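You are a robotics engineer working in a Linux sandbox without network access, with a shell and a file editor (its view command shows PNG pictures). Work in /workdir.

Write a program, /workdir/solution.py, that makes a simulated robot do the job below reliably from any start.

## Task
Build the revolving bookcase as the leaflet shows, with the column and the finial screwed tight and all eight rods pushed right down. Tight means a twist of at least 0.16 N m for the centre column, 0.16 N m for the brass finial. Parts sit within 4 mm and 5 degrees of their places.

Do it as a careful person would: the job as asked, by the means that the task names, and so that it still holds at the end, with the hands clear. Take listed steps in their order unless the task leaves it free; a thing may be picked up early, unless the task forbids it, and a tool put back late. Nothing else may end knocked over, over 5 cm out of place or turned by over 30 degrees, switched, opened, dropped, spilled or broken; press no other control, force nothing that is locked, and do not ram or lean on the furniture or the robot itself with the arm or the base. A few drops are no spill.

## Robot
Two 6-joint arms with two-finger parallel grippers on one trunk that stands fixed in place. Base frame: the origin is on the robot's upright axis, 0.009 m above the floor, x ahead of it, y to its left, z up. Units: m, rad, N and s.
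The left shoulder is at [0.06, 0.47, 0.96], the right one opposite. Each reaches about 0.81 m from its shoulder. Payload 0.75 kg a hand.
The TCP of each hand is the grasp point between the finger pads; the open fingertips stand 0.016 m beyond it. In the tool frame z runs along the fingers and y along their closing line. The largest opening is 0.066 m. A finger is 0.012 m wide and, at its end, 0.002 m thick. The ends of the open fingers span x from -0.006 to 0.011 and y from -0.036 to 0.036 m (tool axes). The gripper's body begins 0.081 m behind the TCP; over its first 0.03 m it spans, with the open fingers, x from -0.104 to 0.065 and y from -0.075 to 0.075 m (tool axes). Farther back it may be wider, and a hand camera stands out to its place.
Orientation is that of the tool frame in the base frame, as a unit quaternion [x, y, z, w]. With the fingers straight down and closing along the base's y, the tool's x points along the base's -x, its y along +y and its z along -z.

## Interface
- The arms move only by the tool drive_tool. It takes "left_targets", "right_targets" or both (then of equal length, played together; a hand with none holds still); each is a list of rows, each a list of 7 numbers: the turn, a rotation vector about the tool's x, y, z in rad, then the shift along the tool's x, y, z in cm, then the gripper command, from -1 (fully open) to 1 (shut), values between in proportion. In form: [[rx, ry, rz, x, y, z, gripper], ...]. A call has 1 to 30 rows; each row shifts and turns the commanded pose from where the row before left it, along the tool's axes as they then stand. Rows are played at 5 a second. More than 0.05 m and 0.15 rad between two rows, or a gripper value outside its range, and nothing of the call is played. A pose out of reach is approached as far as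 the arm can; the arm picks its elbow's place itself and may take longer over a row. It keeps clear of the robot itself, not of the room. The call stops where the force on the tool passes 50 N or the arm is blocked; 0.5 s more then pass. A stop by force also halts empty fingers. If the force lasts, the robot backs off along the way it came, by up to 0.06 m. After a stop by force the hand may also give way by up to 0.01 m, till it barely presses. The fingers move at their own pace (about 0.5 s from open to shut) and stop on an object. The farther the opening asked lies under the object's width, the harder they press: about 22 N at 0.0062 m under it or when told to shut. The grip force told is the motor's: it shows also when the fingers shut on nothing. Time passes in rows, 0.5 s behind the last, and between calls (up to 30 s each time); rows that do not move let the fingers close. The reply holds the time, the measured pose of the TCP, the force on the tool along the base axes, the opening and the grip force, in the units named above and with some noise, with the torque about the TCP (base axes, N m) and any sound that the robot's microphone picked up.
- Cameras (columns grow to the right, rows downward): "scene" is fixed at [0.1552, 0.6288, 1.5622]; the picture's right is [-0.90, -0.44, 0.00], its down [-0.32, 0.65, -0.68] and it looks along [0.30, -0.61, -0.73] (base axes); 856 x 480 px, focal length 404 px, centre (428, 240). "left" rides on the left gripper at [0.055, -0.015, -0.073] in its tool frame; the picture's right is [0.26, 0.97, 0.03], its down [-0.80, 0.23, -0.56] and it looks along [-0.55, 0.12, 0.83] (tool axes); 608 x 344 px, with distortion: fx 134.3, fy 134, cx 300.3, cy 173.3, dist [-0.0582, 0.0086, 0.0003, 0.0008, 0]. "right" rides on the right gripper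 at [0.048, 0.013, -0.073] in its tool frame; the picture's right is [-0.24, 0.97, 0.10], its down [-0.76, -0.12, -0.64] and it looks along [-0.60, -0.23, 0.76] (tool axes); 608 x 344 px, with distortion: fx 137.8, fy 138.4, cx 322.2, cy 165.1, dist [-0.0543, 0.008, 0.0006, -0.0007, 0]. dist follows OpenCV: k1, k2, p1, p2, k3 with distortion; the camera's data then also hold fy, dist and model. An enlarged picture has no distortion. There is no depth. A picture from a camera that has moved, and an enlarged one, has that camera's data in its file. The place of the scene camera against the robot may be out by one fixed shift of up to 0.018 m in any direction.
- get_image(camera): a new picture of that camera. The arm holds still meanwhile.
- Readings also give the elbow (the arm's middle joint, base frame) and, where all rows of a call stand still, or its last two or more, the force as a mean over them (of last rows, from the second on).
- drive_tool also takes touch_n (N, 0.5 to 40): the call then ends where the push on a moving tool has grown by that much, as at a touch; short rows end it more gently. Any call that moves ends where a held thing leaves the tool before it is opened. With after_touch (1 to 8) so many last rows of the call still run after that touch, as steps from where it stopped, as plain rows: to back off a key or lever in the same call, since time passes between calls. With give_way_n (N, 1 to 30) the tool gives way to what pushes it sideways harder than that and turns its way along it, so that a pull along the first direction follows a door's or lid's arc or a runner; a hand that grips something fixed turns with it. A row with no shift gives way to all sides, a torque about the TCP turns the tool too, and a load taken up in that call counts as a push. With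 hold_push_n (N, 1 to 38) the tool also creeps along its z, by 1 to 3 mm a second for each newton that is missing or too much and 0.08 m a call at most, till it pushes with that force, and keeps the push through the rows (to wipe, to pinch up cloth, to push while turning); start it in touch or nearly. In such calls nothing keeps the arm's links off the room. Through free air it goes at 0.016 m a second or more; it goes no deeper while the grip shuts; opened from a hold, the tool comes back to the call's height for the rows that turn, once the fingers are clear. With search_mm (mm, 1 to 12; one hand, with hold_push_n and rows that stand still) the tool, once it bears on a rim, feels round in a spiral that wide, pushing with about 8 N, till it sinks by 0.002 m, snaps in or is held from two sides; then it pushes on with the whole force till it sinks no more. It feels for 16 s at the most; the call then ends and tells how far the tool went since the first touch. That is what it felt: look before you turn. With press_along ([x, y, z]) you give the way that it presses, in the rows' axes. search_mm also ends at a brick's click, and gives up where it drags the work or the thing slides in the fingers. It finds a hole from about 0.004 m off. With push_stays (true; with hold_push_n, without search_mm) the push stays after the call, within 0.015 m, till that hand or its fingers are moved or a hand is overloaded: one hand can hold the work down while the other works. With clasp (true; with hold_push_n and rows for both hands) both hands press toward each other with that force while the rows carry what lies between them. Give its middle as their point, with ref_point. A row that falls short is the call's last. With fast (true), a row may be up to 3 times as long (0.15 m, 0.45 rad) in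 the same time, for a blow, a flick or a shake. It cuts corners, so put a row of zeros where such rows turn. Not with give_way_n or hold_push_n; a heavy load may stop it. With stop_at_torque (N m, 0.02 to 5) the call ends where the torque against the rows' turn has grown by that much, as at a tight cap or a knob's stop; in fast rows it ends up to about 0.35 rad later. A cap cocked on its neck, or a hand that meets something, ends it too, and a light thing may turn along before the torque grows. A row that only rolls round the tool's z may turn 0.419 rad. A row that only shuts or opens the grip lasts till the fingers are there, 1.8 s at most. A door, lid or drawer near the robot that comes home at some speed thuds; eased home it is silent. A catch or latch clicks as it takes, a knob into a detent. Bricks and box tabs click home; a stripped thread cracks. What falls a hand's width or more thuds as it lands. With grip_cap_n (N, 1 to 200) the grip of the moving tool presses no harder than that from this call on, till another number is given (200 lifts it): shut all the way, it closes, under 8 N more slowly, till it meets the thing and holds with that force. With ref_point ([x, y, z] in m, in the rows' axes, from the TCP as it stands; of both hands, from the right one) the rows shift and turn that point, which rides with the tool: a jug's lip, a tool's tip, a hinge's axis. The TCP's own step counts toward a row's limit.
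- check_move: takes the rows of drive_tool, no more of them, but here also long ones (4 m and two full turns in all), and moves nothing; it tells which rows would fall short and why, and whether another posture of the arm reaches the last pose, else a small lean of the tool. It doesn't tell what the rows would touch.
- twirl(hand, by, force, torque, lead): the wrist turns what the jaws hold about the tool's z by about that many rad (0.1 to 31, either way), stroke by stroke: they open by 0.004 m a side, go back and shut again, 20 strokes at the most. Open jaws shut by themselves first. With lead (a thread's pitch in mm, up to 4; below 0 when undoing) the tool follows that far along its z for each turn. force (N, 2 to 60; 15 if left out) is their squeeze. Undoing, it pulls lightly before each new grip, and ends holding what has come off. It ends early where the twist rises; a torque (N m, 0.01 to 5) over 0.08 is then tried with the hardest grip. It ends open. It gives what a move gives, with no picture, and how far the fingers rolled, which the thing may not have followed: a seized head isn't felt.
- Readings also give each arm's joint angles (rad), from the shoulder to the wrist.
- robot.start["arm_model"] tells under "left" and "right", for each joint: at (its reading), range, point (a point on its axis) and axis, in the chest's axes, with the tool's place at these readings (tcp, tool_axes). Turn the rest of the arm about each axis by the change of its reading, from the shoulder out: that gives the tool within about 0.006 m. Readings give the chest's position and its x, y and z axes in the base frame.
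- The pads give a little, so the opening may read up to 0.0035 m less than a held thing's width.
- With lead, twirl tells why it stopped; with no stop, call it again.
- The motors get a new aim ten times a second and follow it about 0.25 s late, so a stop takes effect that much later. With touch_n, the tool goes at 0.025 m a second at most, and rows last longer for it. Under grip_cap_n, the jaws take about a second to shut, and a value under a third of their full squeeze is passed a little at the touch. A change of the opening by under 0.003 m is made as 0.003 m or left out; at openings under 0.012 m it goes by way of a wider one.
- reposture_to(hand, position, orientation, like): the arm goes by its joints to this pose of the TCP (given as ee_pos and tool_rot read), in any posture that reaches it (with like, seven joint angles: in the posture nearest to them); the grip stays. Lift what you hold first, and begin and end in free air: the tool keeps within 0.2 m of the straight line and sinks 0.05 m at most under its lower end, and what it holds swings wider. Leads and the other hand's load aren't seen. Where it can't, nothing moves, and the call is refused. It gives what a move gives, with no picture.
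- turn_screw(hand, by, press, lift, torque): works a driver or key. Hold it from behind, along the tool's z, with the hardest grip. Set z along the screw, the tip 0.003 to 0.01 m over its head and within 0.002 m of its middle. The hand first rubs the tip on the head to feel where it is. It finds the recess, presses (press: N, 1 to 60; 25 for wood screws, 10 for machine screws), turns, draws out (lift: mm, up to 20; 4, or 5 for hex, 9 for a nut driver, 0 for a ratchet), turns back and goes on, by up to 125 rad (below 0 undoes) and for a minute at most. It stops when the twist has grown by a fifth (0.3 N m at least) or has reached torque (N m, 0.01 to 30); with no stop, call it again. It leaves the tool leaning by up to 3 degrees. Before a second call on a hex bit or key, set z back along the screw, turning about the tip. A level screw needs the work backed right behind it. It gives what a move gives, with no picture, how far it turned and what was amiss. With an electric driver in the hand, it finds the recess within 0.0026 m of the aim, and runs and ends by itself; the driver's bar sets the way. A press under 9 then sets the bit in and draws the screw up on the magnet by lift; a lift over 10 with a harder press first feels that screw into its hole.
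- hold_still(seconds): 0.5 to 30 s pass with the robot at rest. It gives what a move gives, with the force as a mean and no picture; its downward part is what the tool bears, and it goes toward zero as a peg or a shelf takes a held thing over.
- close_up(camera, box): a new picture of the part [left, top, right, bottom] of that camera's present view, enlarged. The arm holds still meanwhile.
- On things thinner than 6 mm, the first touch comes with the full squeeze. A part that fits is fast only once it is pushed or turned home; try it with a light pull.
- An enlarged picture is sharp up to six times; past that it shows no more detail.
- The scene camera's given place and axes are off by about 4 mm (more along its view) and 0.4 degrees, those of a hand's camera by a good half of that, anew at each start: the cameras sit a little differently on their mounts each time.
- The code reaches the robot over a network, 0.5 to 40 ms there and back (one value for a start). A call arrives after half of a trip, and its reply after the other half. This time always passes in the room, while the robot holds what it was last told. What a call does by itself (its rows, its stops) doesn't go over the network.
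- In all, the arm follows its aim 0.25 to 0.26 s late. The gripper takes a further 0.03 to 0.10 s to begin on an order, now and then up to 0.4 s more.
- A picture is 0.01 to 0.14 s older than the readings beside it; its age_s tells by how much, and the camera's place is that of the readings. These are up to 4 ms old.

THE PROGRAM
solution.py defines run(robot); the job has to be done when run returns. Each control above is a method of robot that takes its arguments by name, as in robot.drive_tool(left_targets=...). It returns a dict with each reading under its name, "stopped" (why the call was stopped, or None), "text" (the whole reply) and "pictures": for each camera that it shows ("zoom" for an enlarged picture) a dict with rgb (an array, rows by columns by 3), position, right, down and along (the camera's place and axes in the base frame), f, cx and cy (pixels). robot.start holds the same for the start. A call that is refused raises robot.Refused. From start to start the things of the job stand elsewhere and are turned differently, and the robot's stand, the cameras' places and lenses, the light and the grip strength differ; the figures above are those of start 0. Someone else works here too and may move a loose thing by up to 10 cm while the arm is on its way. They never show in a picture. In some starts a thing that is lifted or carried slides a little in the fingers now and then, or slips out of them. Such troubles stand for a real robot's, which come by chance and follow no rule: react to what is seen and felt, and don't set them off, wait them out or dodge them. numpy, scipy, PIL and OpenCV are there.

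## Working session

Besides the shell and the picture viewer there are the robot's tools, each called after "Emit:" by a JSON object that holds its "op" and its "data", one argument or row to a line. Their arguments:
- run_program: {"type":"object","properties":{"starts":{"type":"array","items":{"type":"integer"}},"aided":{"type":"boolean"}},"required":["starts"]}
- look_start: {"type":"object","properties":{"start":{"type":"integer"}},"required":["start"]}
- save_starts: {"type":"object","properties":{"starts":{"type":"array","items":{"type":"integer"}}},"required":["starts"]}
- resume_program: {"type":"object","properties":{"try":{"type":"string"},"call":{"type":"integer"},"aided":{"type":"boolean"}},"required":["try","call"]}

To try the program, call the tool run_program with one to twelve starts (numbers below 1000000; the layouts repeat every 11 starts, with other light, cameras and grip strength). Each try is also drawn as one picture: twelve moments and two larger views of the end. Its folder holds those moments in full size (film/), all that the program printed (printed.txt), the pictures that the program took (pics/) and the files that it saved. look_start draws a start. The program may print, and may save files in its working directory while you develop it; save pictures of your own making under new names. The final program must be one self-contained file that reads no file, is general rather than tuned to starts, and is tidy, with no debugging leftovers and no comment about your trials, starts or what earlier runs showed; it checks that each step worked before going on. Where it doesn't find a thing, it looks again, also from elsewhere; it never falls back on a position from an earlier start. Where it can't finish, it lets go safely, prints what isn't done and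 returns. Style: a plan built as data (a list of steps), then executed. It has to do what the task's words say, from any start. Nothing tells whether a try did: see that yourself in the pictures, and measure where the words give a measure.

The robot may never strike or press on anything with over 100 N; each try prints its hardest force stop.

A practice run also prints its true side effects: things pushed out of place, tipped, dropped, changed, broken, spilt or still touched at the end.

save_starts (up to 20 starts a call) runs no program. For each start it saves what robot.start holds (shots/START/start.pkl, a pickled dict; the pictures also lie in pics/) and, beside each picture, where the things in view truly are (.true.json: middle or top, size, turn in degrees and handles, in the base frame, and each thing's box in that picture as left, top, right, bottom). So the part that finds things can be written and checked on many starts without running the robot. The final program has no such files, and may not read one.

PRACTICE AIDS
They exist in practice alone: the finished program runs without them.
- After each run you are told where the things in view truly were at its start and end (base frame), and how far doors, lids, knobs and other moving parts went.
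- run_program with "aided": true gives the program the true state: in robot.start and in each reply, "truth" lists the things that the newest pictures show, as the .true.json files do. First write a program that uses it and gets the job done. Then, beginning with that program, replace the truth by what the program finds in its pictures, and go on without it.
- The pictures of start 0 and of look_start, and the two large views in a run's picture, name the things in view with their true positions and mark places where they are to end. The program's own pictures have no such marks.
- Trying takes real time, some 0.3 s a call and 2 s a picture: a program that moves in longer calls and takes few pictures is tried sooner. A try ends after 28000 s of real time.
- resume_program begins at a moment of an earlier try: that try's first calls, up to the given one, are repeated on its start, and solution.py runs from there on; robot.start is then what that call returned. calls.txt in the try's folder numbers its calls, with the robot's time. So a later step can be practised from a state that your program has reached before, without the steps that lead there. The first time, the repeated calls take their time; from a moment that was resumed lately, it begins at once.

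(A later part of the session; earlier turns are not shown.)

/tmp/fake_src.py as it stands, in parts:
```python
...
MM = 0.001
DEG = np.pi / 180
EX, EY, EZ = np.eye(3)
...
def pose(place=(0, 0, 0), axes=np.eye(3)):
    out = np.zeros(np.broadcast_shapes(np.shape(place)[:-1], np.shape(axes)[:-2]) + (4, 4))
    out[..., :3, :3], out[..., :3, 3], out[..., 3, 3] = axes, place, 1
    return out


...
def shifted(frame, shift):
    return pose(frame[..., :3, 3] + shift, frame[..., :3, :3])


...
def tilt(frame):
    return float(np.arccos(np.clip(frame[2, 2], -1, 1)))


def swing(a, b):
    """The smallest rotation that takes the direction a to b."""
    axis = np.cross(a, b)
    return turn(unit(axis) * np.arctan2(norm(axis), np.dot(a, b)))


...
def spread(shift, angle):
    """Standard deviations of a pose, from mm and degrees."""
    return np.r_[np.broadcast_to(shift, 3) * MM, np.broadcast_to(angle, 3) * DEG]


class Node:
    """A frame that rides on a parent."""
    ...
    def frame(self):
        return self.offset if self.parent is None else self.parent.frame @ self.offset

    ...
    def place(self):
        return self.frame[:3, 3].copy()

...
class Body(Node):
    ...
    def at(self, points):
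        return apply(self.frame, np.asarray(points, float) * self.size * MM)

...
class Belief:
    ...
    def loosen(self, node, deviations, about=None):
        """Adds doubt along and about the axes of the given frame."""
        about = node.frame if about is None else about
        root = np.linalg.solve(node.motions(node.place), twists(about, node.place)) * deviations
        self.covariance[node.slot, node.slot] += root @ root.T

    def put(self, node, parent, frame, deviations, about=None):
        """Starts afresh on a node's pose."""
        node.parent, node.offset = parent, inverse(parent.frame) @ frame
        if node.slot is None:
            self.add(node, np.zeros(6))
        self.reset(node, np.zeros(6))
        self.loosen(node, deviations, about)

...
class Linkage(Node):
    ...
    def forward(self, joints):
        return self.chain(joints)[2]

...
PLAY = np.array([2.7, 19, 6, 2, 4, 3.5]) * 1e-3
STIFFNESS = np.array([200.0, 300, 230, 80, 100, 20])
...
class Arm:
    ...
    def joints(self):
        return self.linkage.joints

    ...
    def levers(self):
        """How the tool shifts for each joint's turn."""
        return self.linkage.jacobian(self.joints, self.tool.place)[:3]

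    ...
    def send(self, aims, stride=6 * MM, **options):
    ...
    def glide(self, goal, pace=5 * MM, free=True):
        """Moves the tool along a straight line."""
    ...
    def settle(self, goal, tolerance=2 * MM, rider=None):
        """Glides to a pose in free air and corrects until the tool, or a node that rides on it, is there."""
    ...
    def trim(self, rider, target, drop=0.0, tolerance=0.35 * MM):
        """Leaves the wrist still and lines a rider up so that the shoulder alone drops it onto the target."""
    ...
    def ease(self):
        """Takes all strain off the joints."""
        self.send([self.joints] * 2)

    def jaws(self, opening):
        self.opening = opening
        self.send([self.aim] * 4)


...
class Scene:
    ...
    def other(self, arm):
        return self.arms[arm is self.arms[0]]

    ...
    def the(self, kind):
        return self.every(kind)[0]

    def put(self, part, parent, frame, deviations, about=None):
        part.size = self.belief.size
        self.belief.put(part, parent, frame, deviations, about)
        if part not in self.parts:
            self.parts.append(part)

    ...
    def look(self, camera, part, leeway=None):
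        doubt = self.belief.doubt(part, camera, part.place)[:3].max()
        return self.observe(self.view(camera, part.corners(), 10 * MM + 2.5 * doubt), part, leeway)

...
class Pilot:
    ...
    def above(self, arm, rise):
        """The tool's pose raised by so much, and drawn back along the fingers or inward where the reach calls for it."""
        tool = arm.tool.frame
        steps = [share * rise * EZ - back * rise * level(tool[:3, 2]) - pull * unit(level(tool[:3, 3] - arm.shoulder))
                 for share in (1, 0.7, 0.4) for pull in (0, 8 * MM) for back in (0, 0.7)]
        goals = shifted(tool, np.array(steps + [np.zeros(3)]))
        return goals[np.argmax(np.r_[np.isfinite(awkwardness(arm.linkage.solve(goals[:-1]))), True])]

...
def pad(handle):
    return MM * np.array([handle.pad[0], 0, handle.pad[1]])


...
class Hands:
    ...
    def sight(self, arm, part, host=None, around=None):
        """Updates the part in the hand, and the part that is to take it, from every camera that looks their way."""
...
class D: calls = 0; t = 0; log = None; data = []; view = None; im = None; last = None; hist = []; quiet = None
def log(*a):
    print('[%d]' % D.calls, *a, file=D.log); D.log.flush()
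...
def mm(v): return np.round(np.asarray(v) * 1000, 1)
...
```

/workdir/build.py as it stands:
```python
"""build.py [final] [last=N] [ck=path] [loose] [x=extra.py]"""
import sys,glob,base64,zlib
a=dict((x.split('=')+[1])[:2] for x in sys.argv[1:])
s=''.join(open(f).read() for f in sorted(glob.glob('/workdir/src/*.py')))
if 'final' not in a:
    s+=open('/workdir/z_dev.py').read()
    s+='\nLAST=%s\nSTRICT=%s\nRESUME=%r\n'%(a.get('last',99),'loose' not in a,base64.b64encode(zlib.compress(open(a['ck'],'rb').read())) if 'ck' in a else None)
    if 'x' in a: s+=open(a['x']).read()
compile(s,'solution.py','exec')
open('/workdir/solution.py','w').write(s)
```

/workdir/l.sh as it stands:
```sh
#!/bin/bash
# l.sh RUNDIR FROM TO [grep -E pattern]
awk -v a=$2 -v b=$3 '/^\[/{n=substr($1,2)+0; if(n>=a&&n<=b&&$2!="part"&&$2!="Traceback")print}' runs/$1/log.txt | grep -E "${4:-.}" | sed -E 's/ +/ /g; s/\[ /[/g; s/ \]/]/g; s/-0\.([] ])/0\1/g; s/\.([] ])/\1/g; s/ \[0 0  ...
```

Emit:
{"op": "resume_program", "data": {
  "try": "019_start8",
  "call": 355
}}

```text
start 8: the program ran to its end; ended at 817 s after 10 calls; force stops 0; side effects: none; picture: runs/020_start8/film.png
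truly, at the start (base frame, m): bookcase foot middle [0.536, -0.03, 0.784], turned -30.0 degrees; bearing ring middle [0.336, -0.144, 0.745], turned -148.0 degrees; grooved shelf middle [0.346, 0.267, 0.76], turned -90.0 degrees; partition middle [0.523, 0.365, 0.826], turned -88.0 degrees; partition middle [0.571, 0.366, 0.826], turned -88.0 degrees; partition middle [0.527, 0.225, 0.826], turned -88.0 degrees; partition middle [0.575, 0.226, 0.826], turned -88.0 degrees; top board middle [0.328, -0.32, 0.754], turned -86.0 degrees; gallery rod middle [0.498, -0.233, 0.84], turned -77.0 degrees; gallery rod middle [0.543, -0.223, 0.84], turned -77.0 degrees; gallery rod middle [0.509, -0.282, 0.84], turned -77.0 degrees; gallery rod middle [0.554, -0.272, 0.84], turned -77.0 degrees; gallery rod middle [0.52, -0.331, 0.84], turned -77.0 degrees; gallery rod middle [0.565, -0.321, 0.84], turned -77.0 degrees; gallery rod middle [0.531, -0.379, 0.84], turned -77.0 degrees; gallery rod middle [0.576, -0.369, 0.84], turned -77.0 degrees
truly, at the end (base frame, m): bookcase foot middle [0.349, 0.04, 0.784], turned -26.0 degrees; grooved shelf middle [0.349, 0.04, 0.796], turned -117.0 degrees; partition middle [0.523, 0.365, 0.826], turned -88.0 degrees; partition middle [0.571, 0.366, 0.826], turned -88.0 degrees; partition middle [0.527, 0.225, 0.826], turned -88.0 degrees; partition middle [0.575, 0.226, 0.826], turned -88.0 degrees; top board middle [0.328, -0.32, 0.754], turned -86.0 degrees; gallery rod middle [0.498, -0.233, 0.84], turned -77.0 degrees; gallery rod middle [0.543, -0.223, 0.84], turned -77.0 degrees; gallery rod middle [0.509, -0.282, 0.84], turned -77.0 degrees; gallery rod middle [0.554, -0.272, 0.84], turned -77.0 degrees; gallery rod middle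 [0.52, -0.331, 0.84], turned -77.0 degrees; gallery rod middle [0.565, -0.321, 0.84], turned -77.0 degrees; gallery rod middle [0.531, -0.379, 0.84], turned -77.0 degrees; gallery rod middle [0.576, -0.369, 0.84], turned -77.0 degrees; centre column middle [0.349, 0.04, 0.903], turned -177.0 degrees
```

```bash
cd /workdir && grep -v "part " runs/020_start8/log.txt | sed -E 's/ +/ /g' | cut -c1-230
```

```text
[356] start q [-56.3 35.4 57.9 -0.4 85.8 4. ] tool [ 2.4 -3.3 138. ] tilt 0.9 w 34.8 F [-0.5 0.3 -1.9] [-0.07, -0.08, 0.0] t 566.4
[357] ! twirl {'hand': 'left', 'force': 20, 'by': 1.5, 'torque': 0.25} ['fingers rolled: 1.501', 'strokes: 2']
[357] twirl q [-56.6 35.4 58.6 -0.6 85.4 89.7] tool [ -1.3 -4.5 135.3] tilt 0.9 w 53.9 F [ 3.3 -5. 0.5] [0.07, 0.07, 0.04] t 572.9
[358] ! twirl {'hand': 'left', 'force': 20, 'by': 3, 'torque': 0.25} ['fingers rolled: 3.002', 'strokes: 4']
[358] twirl q [-56.5 34.4 64.6 -0. 79.4 119.3] tool [ -0.9 -0.2 112.6] tilt 1.7 w 65.8 F [-0.2 0.1 -1.3] [-0.04, -0.03, 0.02] t 630.9
[359] ! twirl {'hand': 'left', 'force': 20, 'by': 3, 'torque': 0.25, 'lead': 0.1} ['fingers rolled: 3.002', 'strokes: 3']
[359] twirl q [-56.3 34.8 66.8 -0.6 76.4 51.3] tool [-0.9 -0.5 97.6] tilt 2.1 w 66.1 F [-0.4 0.3 -2.7] [-0.05, -0.06, 0.03] t 668.1
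[360] ! twirl {'hand': 'left', 'force': 20, 'by': 3, 'torque': 0.25, 'lead': 2} ['fingers rolled: 3.002', 'strokes: 3']
[360] twirl q [-56.3 34.6 67.5 -0.2 75.5 102.1] tool [ 0.7 0.4 96.5] tilt 2.5 w 46.4 F [ 3.7 -4. 5.7] [0.0, 0.13, 0.01] t 685.3
[361] ! twirl {'hand': 'left', 'force': 20, 'by': 3, 'torque': 0.25, 'lead': 2} ['fingers rolled: 3.002', 'strokes: 3']
[361] twirl q [-56.2 34.8 67.2 -0.1 76. 91.7] tool [ 0.8 1.6 95.5] tilt 2.0 w 66.1 F [0.8 0.7 1.6] [0.0, 0.16, 0.0] t 716.4
[362] roll -2.5 q [-56.3 34.8 67.1 -0.5 75.6 -50.7] tool [ 0.3 -1.5 96.6] tilt 2.6 w 53.1 F [ 0.9 -2.8 1.9] [0.11, 0.12, -0.01] t 719.3
[363] ! drive_tool {'stop_at_torque': 0.15} ['stopped in row 12 (left hand): the torque grew by the amount asked; the commanded pose is now the measured one']
[363] roll 5.0 q [-56. 34.8 67.2 -1.4 76.4 96.3] tool [-1.4 1.5 96.1] tilt 2.0 w 30.2 F [ 2.3 -1.5 2.5] [0.35, 0.06, -0.04] t 723.6
[364] ! twirl {'hand': 'left', 'force': 20, 'by': 3, 'torque': 0.25, 'lead': 0.1} ['fingers rolled: 3.002', 'strokes: 6']
[364] twirl q [-55.9 34.9 66.3 -0.9 77.3 140. ] tool [ 1. 2.1 99.9] tilt 1.8 w 66.1 F [-1.7 3.3 -1.8] [-0.06, -0.07, -0.02] t 787.1
[365] ! twirl {'hand': 'left', 'force': 20, 'by': 3, 'torque': 0.25} ['fingers rolled: 3.002', 'strokes: 3']
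[365] twirl q [-55.7 35.2 65.2 -0.7 79.4 131.8] tool [ 1.2 4.7 103.2] tilt 0.7 w 65.5 F [-1.1 1.4 -1.6] [-0.04, 0.01, -0.01] t 817.2
[365] STATE size 1.0018 table 738.1 site [346.2 36. 738.9]
[365] END t 817 cpu 1
```

```bash
cd /workdir && cat > exp/x4.py <<'EOF'
def extra(job):
    s=job.scene;part,host=s.the('column'),s.the('foot');H=job.hands
    move,goal=job.tmp;a=move.arm
    def st(t): log(t,'q',a.joints/DEG,'tool',mm(a.tool.place-goal.place),'w',mm(a.width),'F',a.force,D.last[a.name+'_wrist_torque'])
    a.ease();st('start')
    def roll(to,dq=np.zeros(6),**k):
        try: a.send(np.linspace(a.aim+dq*[0,1,0,0,0,0],np.r_[a.aim[:5],to]+dq,4),**k);r=False
        except Setback: r=True
        return r
    s.put(part,host,pose(goal.place+(part.place-goal.place)*EZ),spread([.5,.5,1],.5));a.load=None
    n=0
    for i in range(13):
        q0=a.joints[5]
        r=roll(2.0,np.array([0,a.joints[1]+PLAY[1]-a.aim[1],0.004,0,-0.004,0])*(i==0),stop_at_torque=0.25);st('turned %.2f'%(a.joints[5]-q0))
        part.offset=shifted(part.offset,-EZ*2*MM*(a.joints[5]-q0)/2/np.pi)
        n+=r
        if n>=3: break
        a.ease();a.jaws(.056);roll(-2.0)
        job.belief.loosen(part,spread([.1,.1,.6],.1))
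        for c in (s.other(a).camera,s.camera,a.camera): s.look(c,part)
        log('height',mm(part.place-goal.place),'%.1f'%(tilt(part.frame)/DEG))
        spot=part.at(move.handle.spots[0]);ax=swing(a.tool.axis,-EZ)@a.tool.frame[:3,:3]
        a.settle(pose(spot-ax@pad(move.handle),ax),2.5*MM)
        a.trim(Node(pose(pad(move.handle)),a.tool),spot,tolerance=.7*MM);a.jaws(0)
    for i in range(12):
        roll(a.aim[5]+0.015);st('creep lag %.0f'%(1000*(a.aim[5]-a.joints[5])))
    roll(a.aim[5]+1);st('over lag %.0f'%(1000*(a.aim[5]-a.joints[5])))
    roll(a.aim[5]+1);st('over lag %.0f'%(1000*(a.aim[5]-a.joints[5])))
    a.ease();a.jaws(.06);a.glide(job.pilot.above(a,.07))
EOF
python3 build.py ck=runs/019_start8/ck0355.pkl x=exp/x4.py
```

```text
(no output)
```

Emit:
{"op": "resume_program", "data": {
  "try": "019_start8",
  "call": 355
}}

```text
start 8: the program ran to its end; ended at 897 s after 185 calls; force stops 0; side effects: none; picture: runs/021_start8/film.png
truly, at the start (base frame, m): bookcase foot middle [0.536, -0.03, 0.784], turned -30.0 degrees; bearing ring middle [0.336, -0.144, 0.745], turned -148.0 degrees; grooved shelf middle [0.346, 0.267, 0.76], turned -90.0 degrees; partition middle [0.523, 0.365, 0.826], turned -88.0 degrees; partition middle [0.571, 0.366, 0.826], turned -88.0 degrees; partition middle [0.527, 0.225, 0.826], turned -88.0 degrees; partition middle [0.575, 0.226, 0.826], turned -88.0 degrees; top board middle [0.328, -0.32, 0.754], turned -86.0 degrees; gallery rod middle [0.498, -0.233, 0.84], turned -77.0 degrees; gallery rod middle [0.543, -0.223, 0.84], turned -77.0 degrees; gallery rod middle [0.509, -0.282, 0.84], turned -77.0 degrees; gallery rod middle [0.554, -0.272, 0.84], turned -77.0 degrees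; gallery rod middle [0.52, -0.331, 0.84], turned -77.0 degrees; gallery rod middle [0.565, -0.321, 0.84], turned -77.0 degrees; gallery rod middle [0.531, -0.379, 0.84], turned -77.0 degrees; gallery rod middle [0.576, -0.369, 0.84], turned -77.0 degrees
truly, at the end (base frame, m): bookcase foot middle [0.349, 0.036, 0.784], turned -29.0 degrees; grooved shelf middle [0.348, 0.036, 0.796], turned -120.0 degrees; partition middle [0.523, 0.365, 0.826], turned -88.0 degrees; partition middle [0.571, 0.366, 0.826], turned -88.0 degrees; partition middle [0.527, 0.225, 0.826], turned -88.0 degrees; partition middle [0.575, 0.226, 0.826], turned -88.0 degrees; top board middle [0.328, -0.32, 0.754], turned -86.0 degrees; gallery rod middle [0.498, -0.233, 0.84], turned -77.0 degrees; gallery rod middle [0.543, -0.223, 0.84], turned -77.0 degrees; gallery rod middle [0.509, -0.282, 0.84], turned -77.0 degrees; gallery rod middle [0.554, -0.272, 0.84], turned -77.0 degrees; gallery rod middle [0.52, -0.331, 0.84], turned -77.0 degrees; gallery rod middle [0.565, -0.321, 0.84], turned -77.0 degrees; gallery rod middle [0.531, -0.379, 0.84], turned -77.0 degrees; gallery rod middle [0.576, -0.369, 0.84], turned -77.0 degrees; centre column middle [0.527, -0.064, 0.758], turned -119.0 degrees
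```

```bash
cd /workdir && ./l.sh 021_start8 0 999 'turned|height|creep|over|!|SETB|Error'
```

```text
[357] turned 1.92 q [-56.3 35.5 57.3 -.6 86.2 114.2] tool [1.8 -4.9 140.7] w 34.8 F [-1.2 -.4 3.9] [-.01, .15, .0]
[364] height [0 0 12] .0
[371] turned 3.98 q [-56.3 35.4 58.2 -.3 87.3 113.9] tool [-1 1.7 137.1] w .0 F [-.4 -.2 .1] [.04, .04, .0]
[378] height [0 0 10.8] .0
[382] turned 3.99 q [-56.1 35.3 57.8 -.1 86.8 113.9] tool [2.7 .3 139.7] w .0 F [2 -3.9 .1] [.09, .03, .01]
[389] height [0 0 9.5] .0
[394] turned 4.01 q [-56.2 34.8 58.1 -.1 86.2 114.1] tool [2.2 -1.1 142.9] w .0 F [1.9 -1.1 .2] [.02, .03, -.02]
[401] height [0 0 8.2] .0
[409] turned 3.98 q [-56.3 35.3 58.9 -.6 86 114.3] tool [-.9 -.4 134.1] w .0 F [.3 1.4 -.6] [.04, .04, .01]
[416] height [0 0 7] .0
[422] turned 3.99 q [-56.2 35.2 59 -.3 85.6 114.4] tool [1.2 -.1 134.7] w .0 F [.7 -2.5 -1.1] [-.12, -.04, .0]
[429] height [0 0 5.7] .0
[434] turned 3.99 q [-56.1 34.9 58.9 -.5 85.7 114.6] tool [1.2 .2 137.2] w .0 F [2.4 -3.3 -.4] [.12, .01, -.01]
[441] height [0 0 4.4] .0
[446] turned 3.99 q [-56.3 35.1 60 -.2 85.2 114.2] tool [-.6 1.8 130.7] w .0 F [-1 1.9 -.1] [.01, .04, -.01]
[453] height [0 0 3.1] .0
[458] turned 3.98 q [-56.1 35.6 59.2 -.3 85.8 114.1] tool [.9 1.7 129.9] w .0 F [-.5 .8 .3] [-.04, -.01, .03]
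[465] height [0 0 1.9] .0
[473] turned 4.00 q [-56.4 35.4 60.2 -.2 85 114.2] tool [-1.8 1.4 126.5] w .0 F [2.4 -2 -1.2] [-.04, -.01, -.02]
[480] height [0 0 .6] .0
[484] turned 3.99 q [-56 35.3 60.1 -.3 84.5 114.2] tool [2 1.2 127.7] w .0 F [.5 .4 .6] [.04, .05, .04]
[491] height [0 0 -.7] .0
[499] turned 4.00 q [-56.2 35.6 60.2 -.4 84.5 113.9] tool [.2 .2 124.9] w .0 F [1.5 -1.8 .9] [.06, .06, -.02]
[506] height [0 0 -1.9] .0
[514] turned 3.99 q [-56.2 35.6 59.7 -.3 84.5 114.2] tool [2.1 -.6 127.5] w .0 F [3 -3.8 1.2] [.1, .04, .01]
[521] height [0 0 -3.2] .0
[524] creep lag 8 q [-56.2 35.6 60.6 -.3 83.9 -114.5] tool [.6 .2 123] w .0 F [.7 .1 .8] [.0, -.02, .04]
[525] creep lag 7 q [-56.4 35.6 60.6 -.2 84.1 -113.6] tool [-.7 .5 122.5] w .0 F [-1.2 .5 -.1] [.02, .02, .03]
[526] creep lag 6 q [-56.4 35.7 60.6 -.2 84.1 -112.7] tool [-.7 .2 122] w .0 F [-1.7 1.6 -1] [-.09, -.11, .01]
[527] creep lag 4 q [-56.3 35.6 60.6 -.3 84.1 -111.7] tool [-.8 .4 122] w .0 F [0 -.6 .4] [.05, .08, .04]
[528] creep lag 12 q [-56.4 35.7 60.6 -.2 84.1 -111.3] tool [-.8 .1 122] w .0 F [-.1 .5 1.3] [.07, .09, .0]
[529] creep lag 6 q [-56.4 35.6 60.7 -.3 84 -110.1] tool [-.9 0 122.2] w .0 F [-2 2.7 -.5] [-.11, -.07, .02]
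[530] creep lag 1 q [-56.4 35.6 60.7 -.3 84 -109] tool [-.9 0 122.2] w .0 F [-.7 .1 .3] [.08, .08, .01]
[531] creep lag 5 q [-56.4 35.5 60.8 -.3 83.9 -108.3] tool [-1 .3 122.2] w .0 F [-2.2 3.8 -1.4] [-.11, -.06, .01]
[532] creep lag 7 q [-56.4 35.7 60.7 -.3 83.9 -107.5] tool [-.9 -.3 121.3] w .0 F [1.2 -1.3 1.6] [.08, .04, .02]
[533] creep lag 2 q [-56.4 35.6 61 -.3 83.7 -106.4] tool [-1.2 .2 120.9] w .0 F [-.1 -.6 .5] [.07, .07, .03]
[534] creep lag 8 q [-56.4 35.5 61.4 -.3 83.4 -105.9] tool [-1.4 .7 119.6] w .0 F [1.2 -1.8 .8] [.1, .07, .03]
[535] creep lag 8 q [-56.4 35.6 61.2 -.3 83.6 -105] tool [-1.3 .7 119.7] w .0 F [-1.6 3.8 -1.3] [-.1, -.04, .01]
[536] over lag 7 q [-56.4 35.5 61.3 -.4 83.5 -47.7] tool [-1.3 .6 119.7] w .0 F [-2.2 2.5 -.5] [-.05, .0, .01]
[537] over lag 4 q [-56.3 35.6 61.2 -.4 83.5 9.8] tool [-1.3 .6 119.7] w .0 F [-.9 4.2 -.8] [-.07, -.02, .05]
```

```bash
cd /workdir && cat > exp/x4.py <<'EOF'
def extra(job):
    s=job.scene;part,host=s.the('column'),s.the('foot');H=job.hands
    move,goal=job.tmp;a=move.arm
    def st(t): log(t,'q',a.joints/DEG,'tool',mm(a.tool.place-goal.place),'w',mm(a.width),'F',a.force,D.last[a.name+'_wrist_torque'][2])
    def hs(): log('height',mm(part.place-goal.place),'%.1f'%(tilt(part.frame)/DEG))
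    a.ease();st('start')
    def pressing(f):
        t=-f*a.levers[2]*[0,1,1,0,0,0];return a.joints+np.sign(t)*PLAY+t/STIFFNESS
    def roll(to,aim=None,**k):
        aim=a.aim if aim is None else aim
        try: a.send(np.linspace(aim,np.r_[aim[:5],to],4),**k);r=False
        except Setback: r=True
        return r
    P=Node(pose(pad(move.handle)),a.tool)
    a.trim(P,goal.place+(P.place-goal.place)*EZ,tolerance=.7*MM);st('trimmed');H.sight(a,part,host);hs()
    a.send([pressing(6)]*2);st('pressed');H.sight(a,part,host);hs()
    roll(-2.6);st('back');H.sight(a,part,host);hs()
    for to in (-1.3,0,1.3,2.6):
        roll(to,stop_at_torque=0.25);st('turned');H.sight(a,part,host);hs()
    a.ease();st('eased');q=a.joints
    a.send([pressing(-6)]*2);st('pulled');H.sight(a,part,host);hs()
    if a.tool.place[2]-a.linkage.forward(q)[2,3]>.004: return
    s.put(part,host,pose(goal.place+(part.place-goal.place)*EZ),spread([.5,.5,1],.5));a.load=None
    n=0
    for i in range(13):
        a.ease();a.jaws(.056);roll(-2.0)
        job.belief.loosen(part,spread([.1,.1,.6],.1))
        for c in (s.other(a).camera,s.camera): s.look(c,part)
        hs()
        spot=part.at(move.handle.spots[0]);ax=swing(a.tool.axis,-EZ)@a.tool.frame[:3,:3]
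        a.settle(pose(spot-ax@pad(move.handle),ax),2.5*MM)
        a.trim(P,spot,tolerance=.7*MM);a.jaws(0)
        if a.width<.01: return
        q0=a.joints[5]
        r=roll(2.0,stop_at_torque=0.25);st('turned %.2f'%(a.joints[5]-q0))
        part.offset=shifted(part.offset,-EZ*2*MM*(a.joints[5]-q0)/2/np.pi)
        n+=r
        if n>=2: break
    a.ease()
    for i in range(6):
        roll(a.aim[5]+0.02);st('creep lag %.0f'%(1000*(a.aim[5]-a.joints[5])))
    roll(a.aim[5]+1);st('over lag %.0f'%(1000*(a.aim[5]-a.joints[5])))
    roll(a.aim[5]+1);st('over lag %.0f'%(1000*(a.aim[5]-a.joints[5])))
    a.ease();a.jaws(.06);a.glide(job.pilot.above(a,.07))
EOF
python3 build.py ck=runs/019_start8/ck0355.pkl x=exp/x4.py
```

```text
(no output)
```

Emit:
{"op": "resume_program", "data": {
  "try": "019_start8",
  "call": 355
}}

```text
start 8: the program ran to its end; ended at 812 s after 184 calls; force stops 0; side effects: none; picture: runs/022_start8/film.png
truly, at the start (base frame, m): bookcase foot middle [0.536, -0.03, 0.784], turned -30.0 degrees; bearing ring middle [0.336, -0.144, 0.745], turned -148.0 degrees; grooved shelf middle [0.346, 0.267, 0.76], turned -90.0 degrees; partition middle [0.523, 0.365, 0.826], turned -88.0 degrees; partition middle [0.571, 0.366, 0.826], turned -88.0 degrees; partition middle [0.527, 0.225, 0.826], turned -88.0 degrees; partition middle [0.575, 0.226, 0.826], turned -88.0 degrees; top board middle [0.328, -0.32, 0.754], turned -86.0 degrees; gallery rod middle [0.498, -0.233, 0.84], turned -77.0 degrees; gallery rod middle [0.543, -0.223, 0.84], turned -77.0 degrees; gallery rod middle [0.509, -0.282, 0.84], turned -77.0 degrees; gallery rod middle [0.554, -0.272, 0.84], turned -77.0 degrees; gallery rod middle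 [0.52, -0.331, 0.84], turned -77.0 degrees; gallery rod middle [0.565, -0.321, 0.84], turned -77.0 degrees; gallery rod middle [0.531, -0.379, 0.84], turned -77.0 degrees; gallery rod middle [0.576, -0.369, 0.84], turned -77.0 degrees
truly, at the end (base frame, m): bookcase foot middle [0.341, 0.036, 0.784], turned -35.0 degrees; grooved shelf middle [0.341, 0.035, 0.796], turned -126.0 degrees; partition middle [0.523, 0.365, 0.826], turned -88.0 degrees; partition middle [0.571, 0.366, 0.826], turned -88.0 degrees; partition middle [0.527, 0.225, 0.826], turned -88.0 degrees; partition middle [0.575, 0.226, 0.826], turned -88.0 degrees; top board middle [0.328, -0.32, 0.754], turned -86.0 degrees; gallery rod middle [0.498, -0.233, 0.84], turned -77.0 degrees; gallery rod middle [0.543, -0.223, 0.84], turned -77.0 degrees; gallery rod middle [0.509, -0.282, 0.84], turned -77.0 degrees; gallery rod middle [0.554, -0.272, 0.84], turned -77.0 degrees; gallery rod middle [0.52, -0.331, 0.84], turned -77.0 degrees; gallery rod middle [0.565, -0.321, 0.84], turned -77.0 degrees; gallery rod middle [0.531, -0.379, 0.84], turned -77.0 degrees; gallery rod middle [0.576, -0.369, 0.84], turned -77.0 degrees; centre column middle [0.341, 0.036, 0.901], turned 159.0 degrees
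```

```bash
cd /workdir && ./l.sh 022_start8 0 999 ' tool |height|!|SETB|Error' | sed -E 's/q \[[^]]* ([-0-9.]+)\]/r\1/'
```

```text
[356] start r4 tool [2.4 -3.3 138] w 34.8 F [-.5 .3 -1.9] .0
[370] trimmed r3.9 tool [0 -1.2 140.7] w 34.8 F [-1.8 3.5 12.3] .03
[376] height [-3.1 3.3 14.6] 2.2
[377] pressed r3.9 tool [.1 -1.2 140.7] w 34.8 F [-1.7 1.5 17] .0
[383] height [-3 3.2 14.5] 2.2
[384] back r-146.5 tool [.3 -.6 128.3] w 34.8 F [1.1 -.1 7.2] -.56
[390] height [0 -2.4 7] 1.9
[391] turned r-74.7 tool [.4 -.6 127.9] w 34.8 F [-.6 .3 6.1] .03
[397] height [-.2 .3 8.5] .3
[398] turned r-.4 tool [.3 -.3 127.4] w 34.8 F [-.6 -.1 6.6] .02
[404] height [-.4 .2 8] .3
[405] turned r74 tool [.4 -.6 126.7] w 34.8 F [2 -3 7.7] .02
[411] height [.3 .9 7.7] .5
[412] turned r148.7 tool [.3 -.5 126.3] w 34.8 F [1.9 -3.3 9.4] .08
[418] height [-.1 -.1 7.7] .4
[419] eased r148.8 tool [.2 -.7 126.3] w 34.8 F [-1.4 3.4 3] .05
[420] pulled r148.8 tool [.2 -.8 126.4] w 34.8 F [1.5 -.4 -6.1] .0
[426] height [-.1 -.2 7.8] .3
[432] height [.1 .1 7.7] .3
[439] turned 3.97 r114.1 tool [-.1 -.3 134.4] w 34.8 F [.1 -1.5 -13.8] .09
[445] height [.2 .3 6.5] .3
[452] turned 3.97 r113.7 tool [-4 -.5 132] w 34.8 F [-4.4 1.1 -5.3] .07
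[458] height [-.2 .7 5.3] .4
[463] turned 3.97 r113.7 tool [-4.8 -.3 131.9] w 34.8 F [1.2 -6.4 -1.1] .06
[469] height [-1 .7 4.7] .5
[482] turned 3.99 r114 tool [-3.4 -.5 130.4] w 34.8 F [-5.9 6.9 -.5] .04
[488] height [-1.4 .8 3.9] .5
[495] turned 3.98 r114 tool [-2.7 -.3 131.3] w 34.8 F [-2.4 2.6 -4.7] .02
[501] height [-1.7 .8 3.2] .5
[506] turned 3.98 r113.7 tool [-4.3 -.4 129.6] w 35.1 F [-.4 -1 .9] .05
[512] height [-2.1 .9 2.2] .5
[517] ! drive_tool {'stop_at_torque': .25} ['stopped in row 14 (left hand): the torque grew by the amount asked; the commanded pose is now the measured one']
[517] turned 1.62 r-21.7 tool [-3 -.8 129.7] w 35.1 F [.6 -1.6 4.3] -.3
[522] height [-2.7 .8 1.9] .6
[527] ! drive_tool {'stop_at_torque': .25} ['stopped in row 4 (left hand): the torque grew by the amount asked; the commanded pose is now the measured one']
[527] turned .07 r-114 tool [-3.3 .6 129] w 35.1 F [-1.3 2.2 1.7] -.29
[529] creep lag 24 r-114.2 tool [-3.3 .6 129.1] w 35.1 F [-1.4 2.4 .4] -.15
[530] creep lag 46 r-114.3 tool [-3.4 .6 129.1] w 35.1 F [-.7 1.5 1] .12
[531] creep lag 58 r-113.9 tool [-3.3 .6 129.1] w 35.1 F [-1.8 2.6 -.6] .33
[532] creep lag 63 r-113.1 tool [-3.3 .6 129] w 35.1 F [1.3 -2.8 6] .33
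[533] creep lag 64 r-112 tool [-3.3 .6 129] w 35.1 F [-1 -.3 2.8] .29
[534] creep lag 55 r-110.3 tool [-3.2 .7 129] w 35.1 F [-.1 -1 3.3] .33
[535] over lag 71 r-53.9 tool [-2.1 -.8 129.5] w 35.1 F [1.8 -4 0] .41
[536] over lag 78 r3 tool [-6.9 -2.2 129.2] w 35.1 F [-3.6 .2 -.4] .44
```

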